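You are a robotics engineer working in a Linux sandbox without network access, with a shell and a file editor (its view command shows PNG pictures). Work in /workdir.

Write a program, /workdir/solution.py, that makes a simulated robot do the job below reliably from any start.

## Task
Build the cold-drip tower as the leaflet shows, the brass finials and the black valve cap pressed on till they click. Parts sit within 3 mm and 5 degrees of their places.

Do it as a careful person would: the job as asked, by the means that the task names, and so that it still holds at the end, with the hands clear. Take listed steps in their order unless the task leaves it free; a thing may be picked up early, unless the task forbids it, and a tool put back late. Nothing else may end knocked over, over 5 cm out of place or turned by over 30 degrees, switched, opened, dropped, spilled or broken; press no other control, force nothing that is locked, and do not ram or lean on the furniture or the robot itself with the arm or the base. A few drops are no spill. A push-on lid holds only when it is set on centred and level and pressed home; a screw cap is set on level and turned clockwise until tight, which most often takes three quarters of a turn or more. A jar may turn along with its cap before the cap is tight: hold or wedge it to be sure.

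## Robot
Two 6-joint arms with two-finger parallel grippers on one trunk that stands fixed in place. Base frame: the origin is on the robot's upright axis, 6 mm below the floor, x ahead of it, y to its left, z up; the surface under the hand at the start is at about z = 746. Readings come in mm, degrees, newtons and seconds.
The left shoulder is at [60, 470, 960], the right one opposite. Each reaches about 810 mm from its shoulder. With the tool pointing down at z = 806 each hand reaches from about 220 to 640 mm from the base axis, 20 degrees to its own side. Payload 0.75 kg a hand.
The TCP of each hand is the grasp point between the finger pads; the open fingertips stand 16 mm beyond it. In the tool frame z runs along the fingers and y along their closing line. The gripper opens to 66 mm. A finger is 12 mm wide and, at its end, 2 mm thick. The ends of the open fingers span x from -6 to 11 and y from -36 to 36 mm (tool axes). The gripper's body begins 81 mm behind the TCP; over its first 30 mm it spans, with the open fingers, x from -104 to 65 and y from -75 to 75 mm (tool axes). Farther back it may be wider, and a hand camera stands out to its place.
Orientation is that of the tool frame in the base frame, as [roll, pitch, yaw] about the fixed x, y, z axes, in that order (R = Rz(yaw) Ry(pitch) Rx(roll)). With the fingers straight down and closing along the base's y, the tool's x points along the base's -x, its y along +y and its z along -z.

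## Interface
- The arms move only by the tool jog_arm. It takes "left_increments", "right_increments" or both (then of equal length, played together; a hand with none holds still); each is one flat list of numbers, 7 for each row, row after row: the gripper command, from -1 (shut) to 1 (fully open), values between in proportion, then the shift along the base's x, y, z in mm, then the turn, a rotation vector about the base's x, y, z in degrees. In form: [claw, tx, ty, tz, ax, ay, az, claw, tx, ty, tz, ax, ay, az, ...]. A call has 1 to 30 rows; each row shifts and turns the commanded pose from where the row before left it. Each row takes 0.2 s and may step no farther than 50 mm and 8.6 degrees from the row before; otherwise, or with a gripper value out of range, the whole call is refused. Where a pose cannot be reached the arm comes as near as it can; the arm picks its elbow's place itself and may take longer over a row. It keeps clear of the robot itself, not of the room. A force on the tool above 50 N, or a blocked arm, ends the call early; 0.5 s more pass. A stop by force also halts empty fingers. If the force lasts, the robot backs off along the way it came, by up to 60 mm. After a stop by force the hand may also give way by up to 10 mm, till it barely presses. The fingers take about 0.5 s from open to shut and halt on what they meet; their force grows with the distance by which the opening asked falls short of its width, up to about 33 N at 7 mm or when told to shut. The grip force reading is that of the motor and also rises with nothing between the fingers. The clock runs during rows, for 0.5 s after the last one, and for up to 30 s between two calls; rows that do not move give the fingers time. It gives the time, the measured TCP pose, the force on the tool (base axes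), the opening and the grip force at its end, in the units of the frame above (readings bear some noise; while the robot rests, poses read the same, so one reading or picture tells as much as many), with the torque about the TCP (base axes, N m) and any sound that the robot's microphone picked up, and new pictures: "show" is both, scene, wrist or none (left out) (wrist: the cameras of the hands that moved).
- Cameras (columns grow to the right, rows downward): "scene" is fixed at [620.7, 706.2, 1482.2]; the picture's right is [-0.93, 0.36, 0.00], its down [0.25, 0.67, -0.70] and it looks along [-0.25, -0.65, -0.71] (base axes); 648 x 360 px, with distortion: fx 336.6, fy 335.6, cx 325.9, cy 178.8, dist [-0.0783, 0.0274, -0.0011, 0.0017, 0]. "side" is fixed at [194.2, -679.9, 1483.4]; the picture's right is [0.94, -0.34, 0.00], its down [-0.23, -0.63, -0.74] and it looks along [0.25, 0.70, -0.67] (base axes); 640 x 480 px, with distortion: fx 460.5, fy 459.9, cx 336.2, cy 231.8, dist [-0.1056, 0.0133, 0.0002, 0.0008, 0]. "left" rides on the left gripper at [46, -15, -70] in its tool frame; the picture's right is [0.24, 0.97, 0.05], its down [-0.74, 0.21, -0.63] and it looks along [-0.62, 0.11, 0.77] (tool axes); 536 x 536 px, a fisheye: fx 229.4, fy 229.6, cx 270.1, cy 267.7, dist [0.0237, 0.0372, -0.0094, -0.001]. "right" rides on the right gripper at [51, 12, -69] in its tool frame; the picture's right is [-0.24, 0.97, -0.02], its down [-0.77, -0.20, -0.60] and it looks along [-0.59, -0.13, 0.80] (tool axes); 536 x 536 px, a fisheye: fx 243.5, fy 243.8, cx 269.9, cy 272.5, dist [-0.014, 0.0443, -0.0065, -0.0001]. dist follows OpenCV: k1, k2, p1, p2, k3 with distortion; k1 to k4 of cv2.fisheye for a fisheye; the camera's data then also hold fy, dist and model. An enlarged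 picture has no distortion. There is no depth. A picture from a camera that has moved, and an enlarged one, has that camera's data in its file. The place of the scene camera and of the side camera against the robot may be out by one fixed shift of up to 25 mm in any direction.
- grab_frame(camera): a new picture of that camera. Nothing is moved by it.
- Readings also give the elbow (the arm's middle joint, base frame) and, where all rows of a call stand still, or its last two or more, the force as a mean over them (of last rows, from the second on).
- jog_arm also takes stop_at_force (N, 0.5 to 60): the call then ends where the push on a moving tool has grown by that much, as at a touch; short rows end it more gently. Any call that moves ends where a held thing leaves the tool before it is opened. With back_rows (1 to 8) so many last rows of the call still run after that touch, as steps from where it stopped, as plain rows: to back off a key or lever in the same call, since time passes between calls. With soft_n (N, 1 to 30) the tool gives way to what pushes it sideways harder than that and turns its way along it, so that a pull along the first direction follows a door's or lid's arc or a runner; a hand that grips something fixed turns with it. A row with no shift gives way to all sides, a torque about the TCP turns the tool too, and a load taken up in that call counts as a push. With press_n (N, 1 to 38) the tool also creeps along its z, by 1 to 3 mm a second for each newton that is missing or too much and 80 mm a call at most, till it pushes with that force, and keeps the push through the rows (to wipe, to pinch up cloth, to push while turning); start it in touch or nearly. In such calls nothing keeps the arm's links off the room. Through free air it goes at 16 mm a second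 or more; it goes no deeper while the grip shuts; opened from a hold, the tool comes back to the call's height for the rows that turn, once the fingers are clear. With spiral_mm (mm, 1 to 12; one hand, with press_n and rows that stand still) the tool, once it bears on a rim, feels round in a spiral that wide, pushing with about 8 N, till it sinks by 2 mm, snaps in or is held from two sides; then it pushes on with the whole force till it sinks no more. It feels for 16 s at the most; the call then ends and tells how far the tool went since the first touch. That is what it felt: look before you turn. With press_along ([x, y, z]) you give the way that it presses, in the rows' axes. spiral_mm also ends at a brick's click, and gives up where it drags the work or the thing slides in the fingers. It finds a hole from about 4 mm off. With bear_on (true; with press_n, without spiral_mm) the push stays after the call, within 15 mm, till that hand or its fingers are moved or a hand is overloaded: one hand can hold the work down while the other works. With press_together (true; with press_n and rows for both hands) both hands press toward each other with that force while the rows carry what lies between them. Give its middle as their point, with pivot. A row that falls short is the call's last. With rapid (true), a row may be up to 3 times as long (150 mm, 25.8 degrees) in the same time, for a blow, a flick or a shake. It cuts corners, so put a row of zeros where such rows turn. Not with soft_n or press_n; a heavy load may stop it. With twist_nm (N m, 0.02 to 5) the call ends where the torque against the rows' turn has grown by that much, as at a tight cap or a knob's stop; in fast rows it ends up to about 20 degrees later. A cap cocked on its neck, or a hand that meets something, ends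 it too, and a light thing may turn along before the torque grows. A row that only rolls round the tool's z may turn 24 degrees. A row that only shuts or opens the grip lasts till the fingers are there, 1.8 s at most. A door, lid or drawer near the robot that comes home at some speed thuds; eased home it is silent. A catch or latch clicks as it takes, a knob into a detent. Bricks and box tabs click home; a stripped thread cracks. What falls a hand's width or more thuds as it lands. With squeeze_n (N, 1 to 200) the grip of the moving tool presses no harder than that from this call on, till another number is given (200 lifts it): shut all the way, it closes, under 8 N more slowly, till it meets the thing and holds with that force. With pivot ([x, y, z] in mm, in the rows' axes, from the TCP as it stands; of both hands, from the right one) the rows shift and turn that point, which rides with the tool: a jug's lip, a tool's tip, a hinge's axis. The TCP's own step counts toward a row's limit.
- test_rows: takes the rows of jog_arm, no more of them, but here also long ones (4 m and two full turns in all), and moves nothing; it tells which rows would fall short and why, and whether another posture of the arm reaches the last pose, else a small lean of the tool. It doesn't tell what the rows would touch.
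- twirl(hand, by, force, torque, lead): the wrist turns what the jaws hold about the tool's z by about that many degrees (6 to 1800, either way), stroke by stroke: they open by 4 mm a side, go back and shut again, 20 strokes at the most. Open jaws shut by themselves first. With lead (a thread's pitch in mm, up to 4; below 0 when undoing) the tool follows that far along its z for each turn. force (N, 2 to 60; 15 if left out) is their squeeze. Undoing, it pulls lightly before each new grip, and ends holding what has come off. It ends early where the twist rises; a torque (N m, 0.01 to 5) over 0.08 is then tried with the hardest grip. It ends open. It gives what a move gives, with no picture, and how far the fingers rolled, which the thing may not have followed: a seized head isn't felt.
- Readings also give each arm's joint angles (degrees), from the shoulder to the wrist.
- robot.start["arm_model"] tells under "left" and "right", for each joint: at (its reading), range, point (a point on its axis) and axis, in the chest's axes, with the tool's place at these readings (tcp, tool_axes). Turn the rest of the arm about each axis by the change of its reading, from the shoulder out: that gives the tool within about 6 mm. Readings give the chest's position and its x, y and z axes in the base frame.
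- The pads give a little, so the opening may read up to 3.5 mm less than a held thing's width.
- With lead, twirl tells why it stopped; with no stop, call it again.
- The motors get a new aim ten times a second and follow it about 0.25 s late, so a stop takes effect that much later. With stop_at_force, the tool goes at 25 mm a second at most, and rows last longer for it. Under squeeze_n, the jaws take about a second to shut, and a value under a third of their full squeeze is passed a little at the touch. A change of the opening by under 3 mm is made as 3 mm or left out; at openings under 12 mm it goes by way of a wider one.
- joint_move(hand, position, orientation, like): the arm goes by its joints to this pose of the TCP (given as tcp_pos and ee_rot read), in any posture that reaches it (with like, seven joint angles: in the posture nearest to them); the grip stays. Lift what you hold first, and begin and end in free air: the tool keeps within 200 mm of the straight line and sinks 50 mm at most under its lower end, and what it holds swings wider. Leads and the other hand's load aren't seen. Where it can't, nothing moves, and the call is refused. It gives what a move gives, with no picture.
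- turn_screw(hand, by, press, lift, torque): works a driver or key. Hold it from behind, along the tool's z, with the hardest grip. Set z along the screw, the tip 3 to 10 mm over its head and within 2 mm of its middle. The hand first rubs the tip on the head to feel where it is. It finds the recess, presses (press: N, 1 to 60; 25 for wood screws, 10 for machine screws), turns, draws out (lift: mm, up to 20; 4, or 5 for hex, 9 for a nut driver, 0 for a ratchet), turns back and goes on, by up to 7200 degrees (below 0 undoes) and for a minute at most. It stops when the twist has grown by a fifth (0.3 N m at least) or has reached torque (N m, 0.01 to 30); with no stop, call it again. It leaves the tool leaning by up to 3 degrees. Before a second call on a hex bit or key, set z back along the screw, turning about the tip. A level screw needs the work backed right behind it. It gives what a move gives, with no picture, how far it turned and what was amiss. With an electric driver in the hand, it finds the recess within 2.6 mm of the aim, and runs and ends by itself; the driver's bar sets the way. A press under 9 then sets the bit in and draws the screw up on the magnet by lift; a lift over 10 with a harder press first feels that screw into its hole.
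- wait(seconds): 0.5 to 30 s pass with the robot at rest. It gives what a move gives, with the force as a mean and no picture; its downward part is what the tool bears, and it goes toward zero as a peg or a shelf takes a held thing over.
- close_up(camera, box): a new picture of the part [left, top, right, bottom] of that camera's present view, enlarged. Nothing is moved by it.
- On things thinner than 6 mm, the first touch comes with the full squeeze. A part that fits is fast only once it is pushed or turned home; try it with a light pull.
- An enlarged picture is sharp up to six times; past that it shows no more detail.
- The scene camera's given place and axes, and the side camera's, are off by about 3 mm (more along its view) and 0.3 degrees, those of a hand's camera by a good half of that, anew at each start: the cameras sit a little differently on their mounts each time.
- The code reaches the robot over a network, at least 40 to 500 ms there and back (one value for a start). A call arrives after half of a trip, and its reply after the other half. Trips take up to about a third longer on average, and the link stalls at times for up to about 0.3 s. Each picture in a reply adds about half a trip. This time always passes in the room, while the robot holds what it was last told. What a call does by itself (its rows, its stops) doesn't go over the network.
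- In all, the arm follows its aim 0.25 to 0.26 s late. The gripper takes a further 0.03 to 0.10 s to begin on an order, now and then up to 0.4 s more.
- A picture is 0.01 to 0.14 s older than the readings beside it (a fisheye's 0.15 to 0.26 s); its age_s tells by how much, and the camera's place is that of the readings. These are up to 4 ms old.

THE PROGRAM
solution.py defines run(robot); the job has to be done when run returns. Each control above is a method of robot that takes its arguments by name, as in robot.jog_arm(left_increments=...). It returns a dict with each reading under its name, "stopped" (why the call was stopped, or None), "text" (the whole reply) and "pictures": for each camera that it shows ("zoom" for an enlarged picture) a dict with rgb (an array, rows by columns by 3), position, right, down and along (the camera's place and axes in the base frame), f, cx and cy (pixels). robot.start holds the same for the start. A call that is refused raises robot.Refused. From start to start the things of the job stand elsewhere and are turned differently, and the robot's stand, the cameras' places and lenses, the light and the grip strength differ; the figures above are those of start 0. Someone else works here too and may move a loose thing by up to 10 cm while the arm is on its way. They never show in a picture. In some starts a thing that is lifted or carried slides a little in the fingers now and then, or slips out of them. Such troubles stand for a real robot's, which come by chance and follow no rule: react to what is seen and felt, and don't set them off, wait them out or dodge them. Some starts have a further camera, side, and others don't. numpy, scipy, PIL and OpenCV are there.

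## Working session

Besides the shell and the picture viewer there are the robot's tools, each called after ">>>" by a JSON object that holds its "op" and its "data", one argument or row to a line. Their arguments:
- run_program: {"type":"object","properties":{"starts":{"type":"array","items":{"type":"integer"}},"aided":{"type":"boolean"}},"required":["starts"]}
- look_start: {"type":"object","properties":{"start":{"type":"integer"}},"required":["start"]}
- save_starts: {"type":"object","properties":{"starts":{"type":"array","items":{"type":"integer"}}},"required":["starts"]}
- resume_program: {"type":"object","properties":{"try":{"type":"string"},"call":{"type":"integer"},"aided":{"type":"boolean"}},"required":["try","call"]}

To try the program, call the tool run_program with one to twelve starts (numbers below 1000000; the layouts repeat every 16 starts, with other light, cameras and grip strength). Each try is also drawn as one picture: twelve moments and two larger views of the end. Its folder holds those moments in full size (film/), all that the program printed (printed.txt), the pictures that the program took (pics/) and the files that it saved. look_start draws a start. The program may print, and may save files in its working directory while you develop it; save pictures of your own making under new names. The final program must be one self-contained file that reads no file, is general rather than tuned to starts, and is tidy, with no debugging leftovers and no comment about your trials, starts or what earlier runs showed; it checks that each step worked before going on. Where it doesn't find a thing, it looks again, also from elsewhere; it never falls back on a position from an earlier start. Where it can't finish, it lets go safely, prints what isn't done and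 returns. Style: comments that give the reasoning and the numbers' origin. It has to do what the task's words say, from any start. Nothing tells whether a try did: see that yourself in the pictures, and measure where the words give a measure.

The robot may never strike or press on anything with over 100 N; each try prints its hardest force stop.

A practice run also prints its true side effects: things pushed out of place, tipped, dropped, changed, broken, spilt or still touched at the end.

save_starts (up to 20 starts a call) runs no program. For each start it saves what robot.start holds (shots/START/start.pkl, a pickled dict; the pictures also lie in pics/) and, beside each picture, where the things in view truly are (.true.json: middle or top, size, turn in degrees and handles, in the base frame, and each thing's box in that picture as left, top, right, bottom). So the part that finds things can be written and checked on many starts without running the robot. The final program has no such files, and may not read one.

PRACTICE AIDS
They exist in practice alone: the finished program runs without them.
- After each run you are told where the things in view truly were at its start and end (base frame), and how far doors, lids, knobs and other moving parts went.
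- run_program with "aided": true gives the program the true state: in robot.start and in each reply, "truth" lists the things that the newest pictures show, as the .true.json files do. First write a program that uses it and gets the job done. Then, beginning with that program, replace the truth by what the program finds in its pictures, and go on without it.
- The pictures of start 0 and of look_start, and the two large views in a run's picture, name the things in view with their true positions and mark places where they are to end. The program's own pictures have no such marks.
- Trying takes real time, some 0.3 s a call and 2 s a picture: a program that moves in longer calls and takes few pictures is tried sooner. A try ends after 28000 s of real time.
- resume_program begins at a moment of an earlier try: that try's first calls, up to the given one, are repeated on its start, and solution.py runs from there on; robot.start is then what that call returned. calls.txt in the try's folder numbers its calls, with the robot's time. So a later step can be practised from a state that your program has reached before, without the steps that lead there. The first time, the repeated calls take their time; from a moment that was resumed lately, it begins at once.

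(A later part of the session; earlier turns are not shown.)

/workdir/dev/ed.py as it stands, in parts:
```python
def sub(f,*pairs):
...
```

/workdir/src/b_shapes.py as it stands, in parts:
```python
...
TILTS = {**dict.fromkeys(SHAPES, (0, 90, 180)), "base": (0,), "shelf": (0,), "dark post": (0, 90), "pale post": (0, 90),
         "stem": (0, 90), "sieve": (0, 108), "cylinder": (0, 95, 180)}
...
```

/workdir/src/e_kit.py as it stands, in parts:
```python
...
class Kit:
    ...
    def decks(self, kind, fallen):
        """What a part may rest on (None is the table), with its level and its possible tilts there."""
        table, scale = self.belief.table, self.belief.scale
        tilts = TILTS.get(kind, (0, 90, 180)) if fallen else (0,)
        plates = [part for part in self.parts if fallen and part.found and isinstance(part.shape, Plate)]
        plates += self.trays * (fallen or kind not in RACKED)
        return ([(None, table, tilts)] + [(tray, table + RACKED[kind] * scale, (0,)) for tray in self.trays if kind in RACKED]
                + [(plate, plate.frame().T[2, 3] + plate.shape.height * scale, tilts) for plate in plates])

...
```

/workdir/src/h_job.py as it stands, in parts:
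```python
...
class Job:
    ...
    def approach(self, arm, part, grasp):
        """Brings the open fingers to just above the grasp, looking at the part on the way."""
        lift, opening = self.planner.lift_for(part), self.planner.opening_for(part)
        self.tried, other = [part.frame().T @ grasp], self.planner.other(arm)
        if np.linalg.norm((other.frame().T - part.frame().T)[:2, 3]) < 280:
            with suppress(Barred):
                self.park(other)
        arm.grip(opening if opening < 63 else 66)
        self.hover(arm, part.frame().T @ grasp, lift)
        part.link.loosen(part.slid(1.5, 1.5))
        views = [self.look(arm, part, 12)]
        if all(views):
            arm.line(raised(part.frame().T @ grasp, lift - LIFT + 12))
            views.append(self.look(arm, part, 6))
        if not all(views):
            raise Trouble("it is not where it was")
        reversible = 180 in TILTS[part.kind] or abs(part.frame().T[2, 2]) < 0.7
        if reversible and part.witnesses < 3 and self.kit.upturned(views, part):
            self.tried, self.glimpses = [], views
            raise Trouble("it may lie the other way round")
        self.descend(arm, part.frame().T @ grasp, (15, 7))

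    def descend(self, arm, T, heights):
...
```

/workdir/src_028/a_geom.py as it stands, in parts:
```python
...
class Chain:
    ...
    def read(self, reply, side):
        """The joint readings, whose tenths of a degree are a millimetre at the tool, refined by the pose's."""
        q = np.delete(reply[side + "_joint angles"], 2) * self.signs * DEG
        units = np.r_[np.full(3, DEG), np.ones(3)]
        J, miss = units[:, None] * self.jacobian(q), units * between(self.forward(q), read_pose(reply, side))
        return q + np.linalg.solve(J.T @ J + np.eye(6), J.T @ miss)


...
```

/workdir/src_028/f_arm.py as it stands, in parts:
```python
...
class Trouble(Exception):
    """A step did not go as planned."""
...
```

```bash
cd /workdir && cat src/g_plan.py
```

```text
# ---------------------------------------------------------------- choosing grips, ways and viewpoints

PAD = np.array([4.0, 0.0, 9.0])         # the middle of the fingertips' pads, in tool axes
TALL = 250.0                            # height of a bottle that may stand beside the work
TIP = np.array([9.0, 0.0, 16.0])        # the corner of the fingertips that is lowest when they lean
PLAY = 14.0                             # the fingertip that tows the base enters its recess this far from the wall
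LIFT = 25.0                             # a part is lifted straight by this much more than frees it

# Where a part is taken: its width there, and the heights that may be used.
GRIPS = {
    "carafe": (46.4, (71,)), "dark post": (19, (70, 85, 100)), "shelf": (21.65, (0,)), "cylinder": (55, (55,)),
    "sieve": (12.8, (51,)), "dish": (58, (12,)), "pale post": (19, (55, 70, 84)), "finial": (21, (11,)),
    "tank": (54.4, (78,)), "stem": (10, (94,)), "lid": (58, (12,)), "cap": (24.2, (8,)), "base": (66, (0,)),
}


def skin(x, y, z, spacing):
    """Points on the faces of a box."""
    axes = [np.linspace(*span, int((span[1] - span[0]) / spacing) + 2) for span in (x, y, z)]
    points = np.stack(np.meshgrid(*axes), -1).reshape(-1, 3)
    return points[((points == points.min(0)) | (points == points.max(0))).any(1)]


# The gripper's rail, the camera, the bracket opposite it and the wrist (tool axes).
BODY = np.vstack([skin((-20, 24), (-75, 75), (-105, -71), 14), skin((30, 68), (-32, 32), (-100, -66), 12),
                  skin((-113, -38), (-22, 22), (-140, -92), 25), skin((-30, 30), (-30, 30), (-230, -105), 30)])


def finger_points(opening):
    z = np.r_[16, 12, 8, 2, -5, np.arange(-13, -75, -8)]
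    upper, lower = np.maximum(0.353 * z - 6.7, -25), np.where(z < -42, 31, 12.3 - 0.204 * z)
    inner, outer = 1.97 - 0.123 * z, np.minimum(7.9 - 0.385 * z, 25)
    return np.vstack([np.c_[x, side * (opening / 2 + y), z] for x in np.linspace(upper, lower, 5)
                      for y in (inner, outer) for side in (1, -1)])


def hand_points(opening):
    return np.vstack([BODY, finger_points(opening)])


def hull_points(part):
    shape = part.shape
    if isinstance(shape, Plate):
        face = np.vstack([shape.outline(12)[0], ring_points(35, 0, 25)[0]])
        return np.vstack([face, face + UP * shape.height]) * part.belief.scale
    return np.vstack([ring_points(radius, z, 15)[0] for radius, bottom, top in shape.hull
                      for z in np.linspace(bottom, top, int((top - bottom) / 25) + 2)]) * part.belief.scale


def laden_points(arm):
    """Points of the hand and of what it holds (tool axes)."""
    load = [apply(arm.held.link.T, hull_points(arm.held))] if arm.held else []
    return np.vstack([hand_points(arm.opening)[::2]] + load)


def straightens(a, b):
    """Whether the wrist comes to be about straight between two postures."""
    return min(b[4] * np.sign(a[4]), abs(a[4])) < 8 * DEG


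def unwinding(a, b):
    """Postures between a and b that unroll the forearm; the robot finds no way past a straight wrist otherwise."""
    return [np.r_[q[:3], 0, np.sign(q[4]) * 12 * DEG, np.clip(q[5] + q[3], -2.8, 2.8)]
            for q in (a, b) if straightens(a, b) and abs(q[3]) > 50 * DEG]


def cheapest(options, complaint):
    """What goes with the least of the costs that the options begin with."""
    cost, *rest = min(options, key=lambda option: option[0])
    if cost == np.inf:
        raise Trouble(complaint)
    return rest


class Planner:
    def __init__(self, kit):
        self.kit, self.belief = kit, kit.belief
        self.ways, self.inner, self.outer = np.eye(3), np.zeros(3), np.zeros(3)     # the work's sides, see mark_out
        self.mishaps = []                               # poses of the tool at which something went wrong

    def other(self, arm):
        return next(other for other in self.kit.arms if other is not arm)

    def intrusion(self, points, limits):
        """How deep the points lie where other things may stand: past the work's outer and far ends."""
        return np.minimum((points @ self.ways.T - limits).max(1), self.belief.table + TALL - points[:, 2])

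    def mark_out(self):
        """The work reaches to a little past the trays; at need, to a hand's width past any part beside them."""
        left, right = (tray.frame().T[:3, 3] for tray in self.kit.trays)
        along = unit((left - right) * [1, 1, 0])
        edges = np.vstack([apply(tray.frame().T, hull_points(tray)) for tray in self.kit.trays])
        parts = np.array([part.frame().T[:3, 3] for part in self.kit.parts if part.found and not part.holder])
        self.ways = np.array([along, -along, np.cross(along, UP)])
        self.inner = (edges @ self.ways.T).max(0) + 50
        self.outer = np.max([self.outer, self.inner, (parts @ self.ways.T).max(0) + 110], 0)

    def room(self, arm, skip=None, hands=True, slack=0):
        """A function that tells how far each point stays from the table, the robot, the parts and the other hand.

        The hands come and go from above, so there is no room beneath a part of the tower either.
        """
        solids = [(part.shape, part.inward(), 0 if part.holder is self.kit.base else -np.inf)
                  for part in self.kit.parts + self.kit.trays if part.found and part is not skip and part is not arm.held]
        other = self.other(arm)
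        tree = cKDTree(apply(other.frame().T, hand_points(other.opening)))

        def clearance(points):
            heights, (x, y, z) = points[:, 2] - self.belief.table, (points - arm.chain.shoulder).T
            least = np.min([np.minimum(heights, 50), slack - self.intrusion(points, self.outer),
                            outside(x - 45, z + 100), outside(np.hypot(x, y) - 130, z)], 0)     # platform, pedestal
            for shape, X, foot in solids:
                local = np.maximum(apply(X, points), [-np.inf, -np.inf, foot])
                near = (np.hypot(local[:, 0], local[:, 1]) < shape.radius + 50) & (local[:, 2] < shape.height + 50)
                if near.any():
                    least[near] = np.minimum(least[near], shape.distance(local[near]))
            return np.minimum(least, tree.query(points, distance_upper_bound=70)[0] - 15) if hands else least

        return clearance

    def strain(self, arm, T, lift):
        """How badly the arm is placed for moving straight between T and so much above it."""
        cost, roll = 0.0, 0.0
        for step, height in enumerate(np.linspace(0, lift, 4 if lift else 1)):
            q = arm.calibration.readings_for(raised(T, height), roll)
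            if not arm.chain.allows(q, 5 * DEG):
                return np.inf
            both = np.array([q, q + self.belief.x[arm.calibration.joints][:6]])
            elbow, wrist = (both[:, 2].min() - arm.chain.crook) / DEG, np.abs(both[:, 4]).min() / DEG
            if elbow < 14:
                return np.inf
            swivel = abs(q[3] - roll) / DEG if step else 0
            # A straight elbow or wrist magnifies every small correction; a rolled forearm is hard to unwind.
            cost = max(cost, (max(45 - elbow, 0) / 15) ** 2 + (max(20 - wrist, 0) / 7) ** 2 + (swivel / 20) ** 2
                       + (q[3] / (75 * DEG)) ** 2 + (q[4] < 0))
            roll = q[3]
        return cost

    def misgiving(self, T):
        """A cost for poses like one at which something went wrong."""
        return sum(6 * np.exp(-np.square(between(T, U) / spread(60, 15)).sum()) for U in self.mishaps)

    def opening_for(self, part):
        return min(GRIPS[part.kind][0] * self.belief.scale + (16 if part.frame().T[2, 2] > 0.8 else 10), 66)

    def lift_for(self, part):
        """How far the hand has to rise to be over the part, or to have it out of its rack."""
        level = abs(part.frame().T[2, 2]) < 0.8
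        return LIFT + (part.shape.radius + 10 if level else max(part.shape.height - min(GRIPS[part.kind][1]), 15))

    def grasps(self, part):
        """Poses of the tool in the part's axes, with their costs; the fingertips stay just above what it stands on.

        A part that has fallen over is taken across its axis or from its foot, with the hand either way
        round, and less deep so as to miss the table.
        """
        flat, scale, erect = isinstance(part.shape, Plate), self.belief.scale, part.frame().T[2, 2]
        leans = np.arange(5, 76, 5) if erect > 0.8 else np.arange(36, 145, 9) if erect > -0.8 else np.arange(122, 178, 6)
        depths = (0,) if abs(erect) > 0.8 else (0, 2.5, 4.5)
        tips = finger_points(0)[finger_points(0)[:, 2] > -15] - PAD
        for lean, depth, azimuth, height in product(leans if erect > 0.8 else np.r_[leans, -leans], depths,
                                                    (150, -30) if flat else (0,), GRIPS[part.kind][1]):
            R = tool_rotation(azimuth * DEG, lean * DEG)
            lowest = 1.8 - (tips @ R[2]).min() if erect > 0.8 else 0
            highest = part.shape.height * scale - 1.8 - (tips @ R[2]).max() if erect < -0.8 else np.inf
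            point = (part.shape.web * scale if flat else 0) + UP * np.clip(height * scale, lowest, highest)
            grasp = pose(point - R @ PAD - [np.sign(lean) * depth, 0, 0], R)
            if part.shape.distance(apply(grasp, BODY) / scale).min() > 5:
                yield grasp, ((abs(lean) - 30) / 40) ** 2 + height / 100 + depth / 2

    def best_turn(self, arm, part, T, grasp, opening, lift, clearance):
        """The best of the turns about its own axis that leave the part the same, as (cost, angle)."""
        ahead = (heading(arm.bearing(T[:3, 3])) if abs(T[2, 2]) > 0.8 else -UP) @ T[:3, :3]
        straight = np.arctan2(ahead[1], ahead[0]) - np.arctan2(grasp[1, 2], grasp[0, 2])
        turns = np.arange(-130, 131, 10) if abs(T[2, 2]) > 0.8 else np.arange(-42, 43, 7)
        angles = np.arange(3) * 120 * DEG if isinstance(part.shape, Plate) else straight + turns * DEG
        points, best = hand_points(opening), (np.inf, 0.0)
        regions = np.digitize(points[:, 2], (-65, -15))
        for angle in sorted(angles, key=lambda angle: abs(wrap(angle - straight))):
            cost, tool = (wrap(angle - straight) / (60 * DEG)) ** 2, turned(T, angle) @ grasp
            placed = apply(tool, points)
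            if cost >= best[0] or placed[:, 2].min() < self.belief.table - 2:
                continue
            cost += self.strain(arm, tool, lift) + self.misgiving(tool)
            if cost < best[0]:
                gaps = clearance(placed)
                gaps = np.array([gaps[regions == region].min() for region in range(3)])     # body, shanks, tips
                if (gaps > (1.5, 1, 0.3 if T[2, 2] > 0.8 else -1.5)).all():     # beside a fallen part a tip may touch down
                    best = min(best, (cost + np.square(np.maximum((15, 8, 5) - gaps, 0) / (8, 3, 3)).sum(), angle))
        return best

    def seats(self, part):
        """Poses in the tower in which the part may be let go, with their costs."""
        drops = range(0, 22, 3) if part.kind == "sieve" else (0,)       # the fingers barely fit into the cylinder
        return [(drop / 2, raised(self.kit.target(part), drop)) for drop in drops]

    def rests(self, arm, part):
        """The same on the flat inner strip of the arm's tray, for taking a fresh hold."""
        scale, shape, flat, options = self.belief.scale, part.shape, isinstance(part.shape, Plate), []
        spots = np.array([(x, -arm.outward * y, TRAY) for x in range(-100, 101, 20) for y in (40, 70, 100)]) * scale
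        spots = apply(self.kit.trays[self.kit.arms.index(arm)].frame().T, spots)
        others = np.vstack([apply(other.frame().T, hull_points(other)) for other in self.kit.parts
                            if other.found and other is not part])
        # A tenon is too narrow to stand on; a disc set down just short of on its rim tips over the right way up.
        tilts = TILTS.get(part.kind, (0, 80 if shape.height < shape.radius else 90, 180))[part.kind in ("dark post", "stem"):]
        for T, turn in [(shape.resting(tilt), turn) for tilt in tilts
                        for turn in (range(0, 120, 20) if flat else range(0, 360, 45) if tilt % 180 else (0,))]:
            poses = [pose(spot, rot(UP * (arm.bearing(spot) + turn * DEG))) @ pose(T[:3, 3] * scale, T[:3, :3])
                     for spot in spots]
            gaps = [cKDTree(others[:, :2]).query(apply(U, hull_points(part))[:, :2])[0].min() for U in poses]
            reaches = np.linalg.norm((spots - arm.chain.shoulder)[:, :2], axis=1)
            best = (np.minimum(gaps, 50) - np.abs(reaches - 430) / 8).argmax()
            if gaps[best] > 8:
                options.append((8 * (1 - T[2, 2]) ** 2 + 2 * np.cos(turn * DEG) * T[0, 2], poses[best]))     # its head best toward the arm
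        return options

    def berth(self, arm, part, grasp, goals, clearance):
        """The least cost of bringing the part to one of the goals with this grasp, and its pose there."""
        opening, options = min(GRIPS[part.kind][0] * self.belief.scale + 7, 66), [(np.inf, None)]
        for extra, T in goals:
            cost, angle = self.best_turn(arm, part, T, grasp, opening, self.kit.headroom(part) + 15, clearance)
            options.append((cost + extra, turned(T, angle)))
        return min(options, key=lambda option: option[0])

    def choose(self, part, goals):
        """The cost, the arm and the grasp that best suit both where the part is and one of goals(arm)."""
        best, T = (np.inf, None, None), part.frame().T
        grasps = sorted(self.grasps(part), key=lambda entry: entry[1])
        for arm in self.kit.arms:
            clearance, ends = self.room(arm, skip=part, hands=False), goals(arm)
            for grasp, cost in grasps:
                if cost < best[0]:
                    taking, angle = self.best_turn(arm, part, T, grasp, self.opening_for(part), self.lift_for(part), clearance)
                    if cost + taking < best[0]:
                        cost += taking + self.berth(arm, part, grasp, ends, clearance)[0]
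                        if cost < best[0]:
                            best = cost, arm, turned(pose(), angle) @ grasp
        return best

    def poke(self, part):
        """The arm, and its pose in the part's axes, for pressing on the part's top with shut fingers."""
        options = []
        for arm, lean in product(self.kit.arms, range(10, 46, 5)):
            R = tool_rotation(0, lean * DEG)
            touch = pose(UP * part.shape.height * self.belief.scale - R @ TIP, R)
            cost, angle = self.best_turn(arm, part, part.frame().T, touch, 0, 25, self.room(arm, part, hands=False))
            lever = np.linalg.norm((part.middle() - arm.chain.shoulder)[:2])
            options.append((cost + (lean / 25) ** 2 + lever / 150, arm, turned(pose(), angle) @ touch))
        return cheapest(options, "no hand can press it")

    def site(self):
        """Where to build: a place between the trays, on a free straight way, that both arms reach with ease."""
        kit, T = self.kit, self.kit.base.frame().T
        rim = apply(T, hull_points(kit.base))
        loose = [(part.shape, part.inward()) for part in kit.parts[1:] if part.found]

        def gap(shift):
            return min([kit.level_at(rim + shift).min()]
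                       + [shape.distance(apply(X, rim + shift + 20 * UP)).min() for shape, X in loose])

        # The table is known to reach as far forward as the trays' inner front corners do.
        a, b = (apply(tray.frame().T, np.array([-150, -side * 145, 0]) * self.belief.scale)
                for tray, side in zip(kit.trays, (1, -1)))
        back, least = unit(np.cross(UP, b - a)), min(gap(0) - 1, 8)
        shifts = np.array([(x, y, 0) for x in range(-240, 1, 10) for y in range(-120, 121, 10)])
        reaches = np.array([np.linalg.norm((T[:3, 3] + shifts - arm.chain.shoulder)[:, :2], axis=1) for arm in kit.arms])
        costs = (np.maximum(reaches - [[560], [590]], 0) ** 2).sum(0) / 50 + 0.1 * np.linalg.norm(shifts, axis=1)
        best = (np.inf, np.zeros(3))
        for cost, shift in sorted(zip(costs, shifts), key=lambda entry: entry[0]):
            if cost < best[0] and (((rim + shift - a) @ back).min() > 0 or not shift.any()):
                cost += max(30 - gap(shift), 0)
                if cost < best[0] and all(gap(shift * t) > least for t in np.linspace(1, 0.1, 10)):
                    best = cost, shift
        return T[:3, 3] + best[1]

    def tow(self, shift):
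        """The arm, and its pose in the base's axes, for sliding the base this far by one fingertip in its recess.

        A pinch would creep out of so shallow a recess. The finger's inner face is undercut, and hooks.
        """
        base, scale, options = self.kit.base, self.belief.scale, []
        T = base.frame().T
        hook = apply(T, self.kit.parts[1].place * scale) + unit(shift) * (base.shape.middle * scale - PLAY)
        for arm in self.kit.arms:
            clearance = self.room(arm, skip=base, hands=False)
            for lean, skew, side in product(range(10, 56, 5), (0, 10, 20), (1, -1)):
                R = tool_rotation(np.arctan2(shift[1], shift[0]) + side * (90 + skew) * DEG, lean * DEG)
                tool = pose(hook - R @ (TIP + [0, side * 33, 0]), R)
                room = min([clearance(apply(tool, hand_points(66)) + t * shift).min() for t in np.linspace(0, 1, 8)]
                           + [base.shape.distance(apply(base.inward() @ tool, BODY)).min()])
                cost = self.strain(arm, tool, 50) + self.strain(arm, pose(shift) @ tool, 50) + self.misgiving(tool)
                cost += (skew / 15) ** 2 + (lean / 40) ** 2 + (max(12 - room, 0) / 3) ** 2 if room > 2 else np.inf
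                options.append((cost, arm, inv(T) @ tool))
        return cheapest(options, "no hand reaches it")

    def aloft(self, arm, q, height, flare=0.0):
        """A posture like q with the tool at least this high, drawn in toward the shoulder if need be.

        With a flare, a tool near the tower also moves off from it by that share of its rise.
        """
        T = arm.calibration.tool(q, arm.chain.forward(q)).T
        rise, off = max(height - T[2, 3], 0), (T - self.kit.base.frame().T)[:3, 3] * [1, 1, 0]
        T[:3, 3] += rise * UP + flare * np.clip(260 - np.linalg.norm(off), 0, min(rise, 120)) * unit(off)
        for _ in range(30):
            lifted = arm.calibration.readings_for(T, q[3])
            if lifted is not None and lifted[2] - arm.chain.crook > min(20 * DEG, q[2] - arm.chain.crook - DEG):
                return np.clip(lifted, *(arm.chain.limits + [5 * DEG, -5 * DEG]).T)
            T[:3, 3] -= 10 * heading(q[0])
        return q

    def route(self, arm, goal, least=0.0):
        """Postures that lead to the goal, by way of at least this height, with the hand and its load clear of everything."""
        clearance, points = self.room(arm, slack=45), laden_points(arm)

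        def tool(q):
            return arm.calibration.tool(q, arm.chain.forward(q)).T

        ends = [apply(tool(q), points) for q in (arm.q, goal)]
        rooms, low = [clearance(end).min() for end in ends], max(min(tool(q)[2, 3] for q in (arm.q, goal)), least)
        options, legs = [], {}

        def shortfall(a, b):
            worst = 0.0
            for q in np.linspace(a, b, int(np.abs((b - a) / [1, 1, 1, 3, 3, 4]).max() / (2.5 * DEG)) + 4)[1:]:
                placed = apply(tool(q), points)
                # The soft arm strays up to 3 cm under way, less so near the ends.
                wanted = min([35] + [room - 3 + 0.15 * np.linalg.norm(placed - end, axis=1).min()
                                     for room, end in zip(rooms, ends)])
                aside = np.min([np.linalg.norm((placed - end)[:, :2], axis=1) for end in ends], 0) - 25
                risk = np.minimum(aside, self.intrusion(placed, self.inner) + 35).max() / 100   # off the trays, keep plumb
                worst = max(worst, (wanted - clearance(placed).min()) / max(wanted, 5), min(risk, 0.7))
            return worst

        ladders = [(0, ()), (0, (50,)), (0, (40, 100)), (0.4, (60,))]
        for height, (flare, rungs) in product(low + np.arange(0, 400, 40), ladders):
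            up, down = ([self.aloft(arm, q, min(tool(q)[2, 3] + rung, height), flare) for rung in (*rungs, np.inf)]
                        for q in (arm.q, goal))
            stops = [arm.q]
            for q in up + unwinding(up[-1], down[-1]) + down[::-1]:
                if min(np.abs(q - stops[-1]).max(), np.abs(q - goal).max()) > DEG:
                    stops.append(q)
            ways = [(tuple(a), tuple(b)) for a, b in zip(stops, stops[1:] + [goal])]
            legs.update({way: shortfall(*np.array(way)) for way in ways if way not in legs})
            options.append((max(legs[way] for way in ways), stops[1:] + [goal]))
            if options[-1][0] < 0.1:
                break
        worst, stops = min(options, key=lambda option: option[0])
        if worst > 0.1: print("  route shortfall %.2f" % worst, np.round(rooms)) #DEV
        if worst > 0.75:
            raise Barred("no free way")
        return stops

    def vantages(self, arm, points, distance, turn, lean, worker=None):
        """Poses, best first, from which the points show past the fingers, about so far off, turned and leaning.

        Beside a working hand's pose, the view is to be across that hand's. Else the place is not well known
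        yet, and the hand stays higher than any part stands.
        """
        clearance, middle, hand, options = self.room(arm, hands=False), points.mean(0), hand_points(66), []
        solids = [(part.shape, part.inward()) for part in self.kit.parts if part.found and part.holder not in self.kit.arms]
        busy = worker is not None and cKDTree(np.vstack([apply(raised(worker, height), hand) for height in (0, 50, 100)]))
        for stretch, swerve, dip in product((1, 1.2, 1.45, 1.75), range(-45, 46, 15), (-14, -5, 5, 14, 28)):
            R = tool_rotation(arm.bearing(middle) + (turn + swerve) * DEG, (lean + dip) * DEG)
            T = pose(middle - R @ (arm.mount[:3, 3] + stretch * distance * unit([-0.2, 0, 1])), R)
            cost, placed, eye = 2 * stretch + (dip / 20) ** 2 + self.strain(arm, T, 0) / 6, apply(T, hand), apply(T, arm.mount[:3, 3])
            cost += 2 * (R[:, 1] @ worker[:3, 1]) ** 2 if busy else (swerve / 30) ** 2
            if cost < np.inf and clearance(placed).min() > 42 and (
                    busy.query(placed[::3])[0].min() > 75 if busy else placed[:, 2].min() > self.belief.table + 170):
                hidden = [shape.hides(apply(X, points + 12 * unit(eye - middle)), apply(X, eye), 2) for shape, X in solids]
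                options.append((cost + 6 * np.any(hidden, 0).mean(), T))
        return [T for _, T in sorted(options, key=lambda option: option[0])]
```

```bash
cd /workdir && cat > /tmp/e.py <<'E'
exec(open('dev/ed.py').read())
sub('src/e_kit.py','tilts = TILTS.get(kind, (0, 90, 180)) if fallen else (0,)','tilts = TILTS[kind] if fallen else (0,)')
sub('src/g_plan.py',
 '''        tilts = TILTS.get(part.kind, (0, 80 if shape.height < shape.radius else 90, 180))[part.kind in ("dark post", "stem"):]
''','''        tilts = [80 if tilt == 90 and shape.height < shape.radius else tilt for tilt in TILTS[part.kind]
                 if tilt or part.kind not in ("dark post", "stem")]
''')
sub('src/h_job.py','''            raise Trouble("it may lie the other way round")
''','''            raise Trouble("it may lie the other way round")
        part.witnesses += len(views)
''')
E
python3 /tmp/e.py; sed -n 20,200p src/a_geom.py; cat src/c_belief.py src/f_arm.py; cat dev/build.py
```

```text
def rotvec(matrix):
    return Rotation.from_matrix(matrix).as_rotvec()


def pose(position=(0, 0, 0), rotation=None):
    T = np.eye(4)
    T[:3, 3] = position
    if rotation is not None:
        T[:3, :3] = rotation
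    return T


def raised(T, height):
    return pose(UP * height) @ T


def turned(T, angle):
    return T @ pose(rotation=rot(UP * angle))


def inv(T):
    return pose(-T[:3, :3].T @ T[:3, 3], T[:3, :3].T)


def apply(T, points):
    return np.asarray(points, float) @ T[:3, :3].T + T[:3, 3]


def nudge(T, twist):
    """T shifted by twist[:3] and turned by twist[3:], both in its own axes."""
    return T @ pose(twist[:3], rot(twist[3:]))


def between(A, B):
    """The twist that nudges A onto B."""
    D = inv(A) @ B
    return np.r_[D[:3, 3], rotvec(D[:3, :3])]


def unit(v):
    v = np.asarray(v, float)
    return v / np.maximum(np.linalg.norm(v, axis=-1, keepdims=True), 1e-9)


def heading(angle):
    return np.array([np.cos(angle), np.sin(angle), 0.0])


def wrap(angle, period=2 * np.pi):
    return (angle + period / 2) % period - period / 2


def tool_rotation(azimuth, lean):
    """Fingers leaning from straight down toward the azimuth, closing level, camera beneath."""
    z = heading(azimuth) * np.sin(lean) - UP * np.cos(lean)
    y = heading(azimuth + np.pi / 2)
    return np.column_stack([np.cross(y, z), y, z])


# ---------------------------------------------------------------- kinematics

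class Chain:
    """One arm's six joints; link lengths are taken from the robot's own arm model."""

    def __init__(self, start, side):
        model = start["arm_model"][side]
        points = np.array(model["point"]) + np.round(start["chest position"])
        used = [0, 1, 3, 4, 5, 6]                       # the third reading is a dummy joint
        mirror = np.sign(model["axis"][0][2])           # the left arm counts its rolls backward
        self.signs = np.array([mirror, 1, 1, mirror, 1, mirror])
        self.limits = np.array(model["range"])[used] * DEG
        self.shoulder = points[1]
        self.upper = np.linalg.norm(points[3] - points[1])
        self.fore = np.linalg.norm(points[5] - points[3])
        self.hand = np.linalg.norm(np.array(model["tcp"]) - model["point"][5])
        self.crook = np.arctan2(60, 300)                # the upper arm's kink, from the same model

    def frames(self, q):
        """Each joint's point and axis, and the tool's pose."""
        R1 = rot([0, 0, q[0]])
        elbow = self.shoulder + R1 @ rot([0, q[1] + self.crook, 0]) @ UP * self.upper
        R3 = R1 @ rot([0, q[1] + q[2], 0])
        wrist = elbow + R3[:, 2] * self.fore
        R4 = R3 @ rot([0, 0, q[3]])
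        R6 = R4 @ rot([0, q[4], 0]) @ rot([0, 0, q[5]])
        points = np.array([self.shoulder, self.shoulder, elbow, wrist, wrist, wrist])
        axes = np.array([UP, R1[:, 1], R1[:, 1], R3[:, 2], R4[:, 1], R6[:, 2]])
        return points, axes, pose(wrist + R6[:, 2] * self.hand, R6)

    def forward(self, q):
        return self.frames(q)[2]

    def jacobian(self, q):
        """The tool's twist (its own axes) for each joint's turn."""
        points, axes, T = self.frames(q)
        return np.hstack([np.cross(axes, T[:3, 3] - points) @ T[:3, :3], axes @ T[:3, :3]]).T

    def inverse(self, T, roll=0.0):
        """Joint angles with the elbow up and the forearm nearest to this roll, or None out of reach."""
        d = T[:3, 3] - T[:3, 2] * self.hand - self.shoulder
        reach = np.linalg.norm(d)
        cosine = (reach ** 2 - self.upper ** 2 - self.fore ** 2) / (2 * self.upper * self.fore)
        if abs(cosine) >= 1:
            return None
        bend = np.arccos(cosine)
        q1 = np.arctan2(d[1], d[0])
        q2 = (np.arctan2(np.hypot(d[0], d[1]), d[2]) - self.crook
              - np.arctan2(self.fore * np.sin(bend), self.upper + self.fore * cosine))
        q3 = bend + self.crook
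        W = (rot([0, 0, q1]) @ rot([0, q2 + q3, 0])).T @ T[:3, :3]
        q4 = roll + wrap(np.arctan2(W[1, 2], W[0, 2]) - roll, np.pi)
        W = rot([0, 0, -q4]) @ W
        return np.array([q1, q2, q3, q4, np.arctan2(W[0, 2], W[2, 2]), np.arctan2(W[1, 0], W[1, 1])])

    def allows(self, q, margin):
        """Whether q is a posture, and one that keeps this margin to the joints' ends."""
        return q is not None and ((q > self.limits[:, 0] + margin) & (q < self.limits[:, 1] - margin)).all()

    def read(self, reply, side):
        """The joint readings, whose tenths of a degree are a millimetre at the tool, refined by the pose's."""
        q = np.delete(reply[side + "_joint angles"], 2) * self.signs * DEG
        units = np.r_[np.full(3, DEG), np.ones(3)]
        J, miss = units[:, None] * self.jacobian(q), units * between(self.forward(q), read_pose(reply, side))
        return q + np.linalg.solve(J.T @ J + np.eye(6), J.T @ miss)


def read_pose(reply, side):
    turn = Rotation.from_euler("xyz", reply[side + "_ee_rot"], degrees=True)
    return pose(reply[side + "_tcp_pos"], turn.as_matrix())


# ---------------------------------------------------------------- cameras

def camera_pose(picture):
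    axes = np.column_stack([picture["right"], picture["down"], picture["along"]])
    u, _, vt = np.linalg.svd(axes)
    return pose(picture["position"], u @ vt)


class Lens:
    """Projection between a camera's own axes and its pixels (OpenCV's models)."""

    def __init__(self, picture):
        self.f = np.array([picture["f"], picture.get("fy", picture["f"])], float)
        self.centre = np.array([picture["cx"], picture["cy"]], float)
        self.model = picture.get("model")
        self.dist = np.array(picture.get("dist", np.zeros(5)), float)
        self.size = np.array(picture["rgb"].shape[1::-1])

    def project(self, points):
        points = np.asarray(points, float)
        k = self.dist
        if self.model == "fisheye":
            r = np.maximum(np.hypot(points[..., 0], points[..., 1]), 1e-9)
            t = np.minimum(np.arctan2(r, points[..., 2]), 1.6)
            t2 = t * t
            flat = points[..., :2] * (t * (1 + t2 * (k[0] + t2 * (k[1] + t2 * (k[2] + t2 * k[3])))) / r)[..., None]
        else:
            flat = points[..., :2] / np.maximum(points[..., 2:], 1e-3)
            if self.model:
                x, y = flat[..., 0], flat[..., 1]
                r2 = np.minimum(x * x + y * y, 2.0)
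                g = 1 + r2 * (k[0] + r2 * (k[1] + r2 * k[4]))
                flat = np.stack([x * g + 2 * k[2] * x * y + k[3] * (r2 + 2 * x * x),
                                 y * g + k[2] * (r2 + 2 * y * y) + 2 * k[3] * x * y], -1)
        return flat * self.f + self.centre

    def rays(self, pixels):
        pixels = np.asarray(pixels, float).reshape(-1, 1, 2)
        K = np.array([[self.f[0], 0, self.centre[0]], [0, self.f[1], self.centre[1]], [0, 0, 1]])
        undistort = cv2.fisheye.undistortPoints if self.model == "fisheye" else cv2.undistortPoints
        flat = undistort(pixels, K, self.dist).reshape(-1, 2)
        return unit(np.column_stack([flat, np.ones(len(flat))]))


# ---------------------------------------------------------------- what is known, and how well
# The hands lie up to 6 degrees from where they are read, while a post has 0.35 mm of play in its
# hole. So one Kalman filter holds the arms' errors, the kit's scale and every part's pose together,
# and each picture of a part corrects them all.

def adjoint(T):
    """Carries a twist from T's own axes into those that T is given in."""
    A = np.zeros((6, 6))
    A[:3, :3] = A[3:, 3:] = T[:3, :3]
    A[:3, 3:] = np.cross(T[:3, 3], T[:3, :3].T).T
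    return A


def spread(mm, degrees):
    """Standard deviations of a twist; each argument is one figure or one for each axis."""
    return np.r_[np.ones(3) * mm, np.ones(3) * degrees * DEG]


class Frame:
    """A pose T, and the twist J (own axes) that each of the filter's unknowns would give it."""

    def __init__(self, T, J=None):
        self.T, self.J = T, np.zeros((6, Belief.SIZE)) if J is None else J

    def __matmul__(self, other):
        return Frame(self.T @ other.T, adjoint(inv(other.T)) @ self.J + other.J)

    def inverse(self):
        return Frame(inv(self.T), -adjoint(self.T) @ self.J)


class Belief:
    SIZE = 200              # room for the scale, the table, two arms, two trays and 19 parts

    def __init__(self):
        self.x = np.zeros(self.SIZE)
        self.P = np.zeros((self.SIZE, self.SIZE))
        self.used = 0
        self.add([0.05, 10.0])                          # logarithm of the scale; the table's height
        self.x[1] = 742.0                               # the task's figure, give or take the stand's centimetre

    @property
    def scale(self):
        return np.exp(self.x[0])

    @property
    def table(self):
        return self.x[1]

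    def add(self, sigmas):
        slot = slice(self.used, self.used + len(sigmas))
        self.used = slot.stop
        self.P[slot, slot] = np.diag(np.square(sigmas))
        return slot

    def scaled(self, frame, power):
        """The frame with its lengths turned from the kit's units into mm (power 1) or back (-1)."""
        T, J = frame.T.copy(), frame.J.copy()
        T[:3, 3] *= self.scale ** power
        J[:3] *= self.scale ** power
        J[:3, 0] += power * T[:3, :3].T @ T[:3, 3]
        return Frame(T, J)

    def covariance(self, frame):
        return frame.J @ self.P @ frame.J.T

    def learn(self, J, information, pull):
        """Kalman's update in a form that allows a measurement to say nothing about some directions."""
        PJ = self.P @ J.T
        gain = PJ @ np.linalg.inv(np.eye(len(J)) + information @ J @ PJ)
        self.x += gain @ pull
        self.P -= gain @ information @ PJ.T
        self.P = (self.P + self.P.T) / 2

    def assume(self, J, missing, sigmas):
        weights = 1 / np.square(sigmas)
        self.learn(J, np.diag(weights), weights * missing)

    def rests(self, frame, level, mm, degrees):
        """Takes in that a part stands upright at this level (kit's units) above the table."""
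        R = frame.T[:3, :3]
        J = np.vstack([R[2] @ frame.J[:3], R[:2] @ frame.J[3:]])
        J[0, :2] -= level * self.scale, 1
        missing = np.r_[self.table + level * self.scale - frame.T[2, 3], np.cross(R[:, 2], UP)[:2]]
        self.assume(J, missing, [mm, degrees * DEG, degrees * DEG])


class Link:
    """A pose among the filter's unknowns."""

    def __init__(self, belief, T, sigmas):
        self.belief, self.anchor, self.slot = belief, T, belief.add(sigmas)

    @property
    def T(self):
        return nudge(self.anchor, self.belief.x[self.slot])

    def frame(self):
        frame = Frame(self.T)
        frame.J[:, self.slot] = np.eye(6)
        frame.J[:3, self.slot][:, :3] = rot(-self.belief.x[self.slot][3:])
        return frame

    def become(self, frame, sigmas):
        """Takes over a frame's pose and its ties to the other unknowns, with some doubt on top."""
        P = self.belief.P
        own, ties = self.belief.covariance(frame), frame.J @ P
        P[self.slot], P[:, self.slot] = ties, ties.T
        P[self.slot, self.slot] = own
        self.anchor, self.belief.x[self.slot] = frame.T, 0
        self.loosen(sigmas)

    def loosen(self, sigmas):
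        self.belief.P[self.slot, self.slot] += np.diag(np.square(sigmas))

    def fade(self, kept, sigmas):
        """Forgets all but a share of what was learnt about an error of this size."""
        self.belief.x[self.slot] *= kept
        self.belief.P[self.slot] *= kept
        self.belief.P[:, self.slot] *= kept
        self.loosen(sigmas * np.sqrt(1 - kept ** 2))


class Calibration:
    """Where a hand and its camera truly are, given the joints' readings.

    Offsets of the joints, the arm's footing, sag under its weight and the camera's seat explain
    all but about half a millimetre; that rest is learnt afresh wherever the arm works.
    """
    REST = spread(0.5, 0.12)

    def __init__(self, belief, chain, mount):
        self.belief, self.chain = belief, chain
        self.joints = belief.add(np.r_[np.full(6, 2.5), 0.1, 0.15, 0.4] * DEG)      # sag: degrees per N m
        self.footing = Link(belief, pose(chain.shoulder), spread(5, 0.6))
        self.mount = Link(belief, mount, spread(2.5, 0.3))
        self.rest = Link(belief, pose(), self.REST)
        self.posture = np.zeros(6)

    def errors(self, q):
        """The joints' errors at this posture, as a matrix on their unknowns."""
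        points, axes, T = self.chain.frames(q)
        middles = [(points[1] + 2 * points[2]) / 3, (points[2] + points[3]) / 2, points[3] + 90 * T[:3, 2]]
        E = np.eye(6, 9)
        for k, joint in enumerate((1, 2, 4)):           # each link weighs about 7.5 N
            E[joint, 6 + k] = sum(axes[joint] @ np.cross(m - points[joint], -7.5e-3 * UP) for m in middles[k:])
        return E

    def tool(self, q, read):
        """The true tool frame; the pose reading supplies the digits that the joint readings lack."""
        E = self.errors(q)
        true = q + E @ self.belief.x[self.joints]
        arm = Frame(pose(-self.chain.shoulder) @ self.chain.forward(true))
        arm.J[:, self.joints] = self.chain.jacobian(true) @ E
        return self.footing.frame() @ arm @ Frame(inv(self.chain.forward(q)) @ read) @ self.rest.frame()

    def readings_for(self, T, roll=0.0):
        """The joint readings at which the tool truly has this pose, or None out of reach."""
        T = pose(self.chain.shoulder) @ inv(self.footing.T) @ T @ inv(self.rest.T)
        q = self.chain.inverse(T, roll)
        if q is None:
            return None
        x = self.belief.x[self.joints]
        return q - self.errors(q - x[:6]) @ x

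    def moved_to(self, q):
        self.rest.fade(np.exp(-np.abs(q - self.posture).max() / (40 * DEG)), self.REST)
        self.posture = q


# ---------------------------------------------------------------- moving an arm

class Trouble(Exception):
    """A step did not go as planned."""


class Barred(Trouble):
    """There is no free way to a pose; nothing has moved."""


class Astray(Trouble):
    """The tower is not where it was."""


class Lost(Trouble):
    """A part has been looked for everywhere in vain."""


class Arm:
    """Drives one arm so that its readings, not its commands, come to the wanted values."""
    GIVE = np.array([0.7, 0.24, 0.15, 0.6, 0.6, 0.6]) * DEG     # each joint's yield per N m, measured by pressing
    DEAD = np.array([0.04, 0.02, 0.04, 0.1, 0.05, 0.1]) * DEG   # a smaller turn than this is not worth asking for

    def __init__(self, robot, side, belief):
        self.robot, self.side = robot, side
        self.chain = Chain(robot.start, side)
        self.outward = np.sign(self.chain.shoulder[1])
        self.mount = inv(read_pose(robot.start, side)) @ camera_pose(robot.start["pictures"][side])
        self.calibration = Calibration(belief, self.chain, self.mount)
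        self.clicks = 0
        self.note(robot.start)
        self.aim, self.command, self.claw, self.held = self.q, self.read, 1.0, None
        self.ways = np.ones(6, int)                     # the direction in which each joint last turned
        self.bias, self.push = np.zeros(6), np.zeros(3)

    def call(self, control, **arguments):
        try:
            return getattr(self.robot, control)(**arguments)
        except self.robot.Refused as refusal:
            raise Barred(str(refusal))

    def note(self, reply):
        self.q, self.read = self.chain.read(reply, self.side), read_pose(reply, self.side)
        self.opening, self.force = reply[self.side + "_grip_width"], np.array(reply[self.side + "_ft_force"])
        self.clicks += any(sound in reply.get("heard", "") for sound in ("click", "snap"))
        self.calibration.moved_to(self.q)
        if reply.get("stopped"):                        # the robot then holds the pose that it reads
            self.aim, self.command, self.push = self.q, self.read, np.zeros(3)
            raise Trouble(reply["stopped"])

    def frame(self):
        return self.calibration.tool(self.q, self.read)

    def bearing(self, point):
        return np.arctan2(*(point - self.chain.shoulder)[1::-1])

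    def lag(self, q):
        """Reading less command at rest: droop under the arm's weight, and friction against the last turn."""
        weight = self.calibration.errors(q)[1, 6]
        droop = np.array([0, 0.28 + 0.13 * weight, 0.4, 0, 0.2, 0])
        friction = np.array([0.09, 0.27 + 0.08 * abs(weight), 0.4, 0.18, 0.21, 0.14])
        return (droop - friction * self.ways) * DEG + self.bias

    def swing(self, q):
        """Goes to a posture by the joints; this also makes the robot's commanded pose known."""
        self.ways = np.where(q > self.q, 1, -1)
        self.bias *= 0.7
        aim = q - self.lag(q)
        T = self.chain.forward(aim)
        reply = self.call("joint_move", hand=self.side, position=T[:3, 3].tolist(),
                          orientation=Rotation.from_matrix(T[:3, :3]).as_euler("xyz", degrees=True).tolist(),
                          like=np.insert(aim * self.chain.signs / DEG, 2, 0).tolist())
        self.aim, self.command, self.push = aim, T, np.zeros(3)
        self.note(reply)

    def glide(self, q):
        """Goes the way of a swing at some 10 cm a second, so that what slips out is not flung."""
        self.ways = np.where(q > self.q, 1, -1)
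        self.bias, self.push = 0.7 * self.bias, np.zeros(3)
        count = max(np.linalg.norm((self.chain.forward(q) - self.read)[:3, 3]) / 18, np.abs(q - self.q).max() / (4 * DEG))
        self.send(np.linspace(self.aim, q - self.lag(q), int(count) + 3)[1:])

    def send(self, aims):
        """Commands these joint angles, one to a row, and lets the arm come to rest."""
        rows, self.aim = [], aims[-1]
        for aim in aims:
            A, B = self.command, self.chain.forward(aim)
            shift, turn = (B - A)[:3, 3], rotvec(B[:3, :3] @ A[:3, :3].T) / DEG
            count = int(max(np.linalg.norm(shift) / 20, np.linalg.norm(turn) / 5)) + 1
            shift, turn = (shift / count).round(1), (turn / count).round(2)     # as the robot itself rounds them
            self.command = pose(A[:3, 3] + count * shift, rot(count * turn * DEG) @ A[:3, :3])
            rows += [np.r_[self.claw, shift, turn]] * count
        rows += [np.r_[self.claw, np.zeros(6)]] * 2
        for first in range(0, len(rows), 30):
            reply = self.call("jog_arm", **{self.side + "_increments": np.ravel(rows[first:first + 30]).tolist()})
            self.note(reply)
            if "out of reach" in reply["text"]:         # the later rows were left out, so the command is unknown
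                self.aim = self.q - self.lag(self.q)
                self.command = self.chain.forward(self.aim)
                self.swing(self.q)
                raise Trouble("the arm fell short")

    def line(self, T, pace=6.0, push=None):
        """Moves the true tool straight to T, pace mm to a row.

        With a push (a force in newtons) the joints are sent on by as much as they yield to it. Without
        one the tool is taken to be in free air, and what it misses by is learnt for the next move.
        """
        start, before = self.frame().T, self.q
        twist = between(start, T)
        pushed, self.push = self.push, np.zeros(3) if push is None else push
        count = int(max(np.linalg.norm(twist[:3]) / pace, np.linalg.norm(twist[3:]) / (3 * DEG),
                        np.linalg.norm(self.push - pushed) / 2)) + 2
        aims, q, wanted = [self.aim], self.q, self.q
        for t in np.arange(1, count + 1) / count:
            q = self.calibration.readings_for(nudge(start, twist * t), q[3])
            if not self.chain.allows(q, 2 * DEG):
                raise Trouble("out of reach")
            going = np.abs(q - wanted) > self.DEAD
            self.ways = np.where(going, np.sign(q - wanted), self.ways)
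            going |= (wanted != before) & ((q - wanted) * self.ways > 0)
            wanted = np.where(going, q, wanted)
            aim = wanted - self.lag(wanted)
            if push is not None or pushed.any():
                force = (pushed + (self.push - pushed) * t) @ T[:3, :3]
                aims.append(aim + self.GIVE * (force @ self.chain.jacobian(q)[:3]) / 1000)
            else:
                aims.append(np.where(going, aim, aims[-1]))
        self.send(aims[1:])
        REC.note("line", (self.side, before, wanted, aims[0], self.aim, self.q, self.ways, pace, push, self.force)) #DEV
        if push is None:
            self.bias += 0.35 * np.clip(self.q - wanted, -DEG / 2, DEG / 2) * (wanted != before)

    def grip(self, opening):
        before, self.claw = self.claw, float(np.clip(opening / 33 - 1, -1, 1))
        if self.claw != before:
            self.send([self.aim] * 2)

    def view(self, points=None):
        """A new picture from this hand; given points, enlarged so that they fill it."""
        time.sleep(0.3)                                 # a picture is up to 0.26 s old, and must be of the arm at rest
        if points is None:
            picture = self.call("grab_frame", camera=self.side)["pictures"][self.side]
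        else:
            lens = Lens(self.robot.start["pictures"][self.side])
            seen = apply(inv(self.frame().T @ self.calibration.mount.T), points)
            flat = np.clip(seen[:, :2] / np.maximum(seen[:, 2:], 1), -1.8, 1.8)
            middle, half = (flat.max(0) + flat.min(0)) / 2, max(np.ptp(flat, axis=0).max() / 2, 0.17)
            corners = lens.project(np.c_[middle + half * np.array([(-1, -1), (-1, 1), (1, -1), (1, 1)]), np.ones(4)])
            low, high = np.sort(corners, 0)[1:3]        # the enlargement spans the box's straightened corners
            box = np.r_[np.clip(low, 0, lens.size - 20), np.clip(np.maximum(high, low + 20), 20, lens.size)]
            picture = self.call("close_up", camera=self.side, box=box.astype(int).tolist())["pictures"]["zoom"]
        self.read = camera_pose(picture) @ inv(self.mount)
        return View(picture, self)


# build.py [stop [run step]]  |  build.py final
import sys,glob,pickle,base64,zlib
s=''.join(open(f).read() for f in sorted(glob.glob('/workdir/src/*.py'))); a=sys.argv[1:]
if a==['final']: s=''.join(l for l in s.splitlines(True) if not l.rstrip().endswith('#DEV'))
else:
    import os; s+='\nSTOP=%d\nRESUME=None\nDROP=%s\nSEED=%s\n'%(int(a[0] if a else 99),os.environ.get('DROP',0),os.environ.get('SEED',0))
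    if len(a)>1:
        b=open(f'/workdir/runs/{a[1]}/state{a[2]}.pkl','rb').read(); print('resume at call',pickle.loads(b)['done'])
        s+='import base64,zlib\nRESUME=zlib.decompress(base64.b64decode(%r))\n'%base64.b64encode(zlib.compress(b))
    s+=open('/workdir/dev/rec.py').read()
compile(s,'s','exec'); open('/workdir/solution.py','w').write(s)
```

```bash
cd /workdir && awk 'length>120 && !/#DEV$/ {print FILENAME":"FNR": "$0}' src/*.py | sed 's/src\///' 
```

```text
b_shapes.py:223:                      glass=[[(0, 0, 0), (34.8, 0, 0), (36.3, 1.5, 0), (36.3, 43.6, 0), (23.2, 61, 0)] + mouth(23.2, 78)]),
d_vision.py:222:             step = np.linalg.solve(information, J.T @ (weights * offsets) + prior @ np.r_[between(T, self.expected), -flaws])
e_kit.py:54:         return [part for part in self.parts + self.trays if part.found and (part.holder is not self.base or self.base.found)]
e_kit.py:70:         return np.hypot(*T[:2, 3]) < 3.5 and -4 < T[2, 3] < 2.5 + proud and min(T[2, 2], np.cos(yaw)) > np.cos(4.5 * DEG)
e_kit.py:86:         """Lays the part on the picture where it is thought to be, leaving out what other parts and the other hand hide."""
e_kit.py:275:         return ([(None, table, tilts)] + [(tray, table + RACKED[kind] * scale, (0,)) for tray in self.trays if kind in RACKED]
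e_kit.py:362:         _, part.link.anchor, belief.x, belief.P = max(outcomes or [(0, rivals[0], x, P)], key=lambda outcome: outcome[0])
f_arm.py:80:         count = max(np.linalg.norm((self.chain.forward(q) - self.read)[:3, 3]) / 18, np.abs(q - self.q).max() / (4 * DEG))
g_plan.py:104:                   for part in self.kit.parts + self.kit.trays if part.found and part is not skip and part is not arm.held]
g_plan.py:158:         leans = np.arange(5, 76, 5) if erect > 0.8 else np.arange(36, 145, 9) if erect > -0.8 else np.arange(122, 178, 6)
g_plan.py:188:                 if (gaps > (1.5, 1, 0.3 if T[2, 2] > 0.8 else -1.5)).all():     # beside a fallen part a tip may touch down
g_plan.py:215:                 options.append((8 * (1 - T[2, 2]) ** 2 + 2 * np.cos(turn * DEG) * T[0, 2], poses[best]))     # its head best toward the arm
g_plan.py:234:                     taking, angle = self.best_turn(arm, part, T, grasp, self.opening_for(part), self.lift_for(part), clearance)
g_plan.py:267:         reaches = np.array([np.linalg.norm((T[:3, 3] + shifts - arm.chain.shoulder)[:, :2], axis=1) for arm in kit.arms])
g_plan.py:313:         """Postures that lead to the goal, by way of at least this height, with the hand and its load clear of everything."""
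g_plan.py:331:                 risk = np.minimum(aside, self.intrusion(placed, self.inner) + 35).max() / 100   # off the trays, keep plumb
g_plan.py:361:         solids = [(part.shape, part.inward()) for part in self.kit.parts if part.found and part.holder not in self.kit.arms]
g_plan.py:362:         busy = worker is not None and cKDTree(np.vstack([apply(raised(worker, height), hand) for height in (0, 50, 100)]))
g_plan.py:366:             cost, placed, eye = 2 * stretch + (dip / 20) ** 2 + self.strain(arm, T, 0) / 6, apply(T, hand), apply(T, arm.mount[:3, 3])
g_plan.py:370:                 hidden = [shape.hides(apply(X, points + 12 * unit(eye - middle)), apply(X, eye), 2) for shape, X in solids]
h_job.py:48:                 with suppress(Barred):                  # the robot refuses a swing that bulges far from the straight line
h_job.py:339:         decks = [other for other in self.kit.parts[:self.kit.parts.index(part)] if other.kind in ("base", "shelf", "lid")]
h_job.py:430:         self.belief.assume(part.link.frame().J, -off, spread((0.4, 0.4, 0.7 + proud), 0.15 + wobble))   # the seats' play
```

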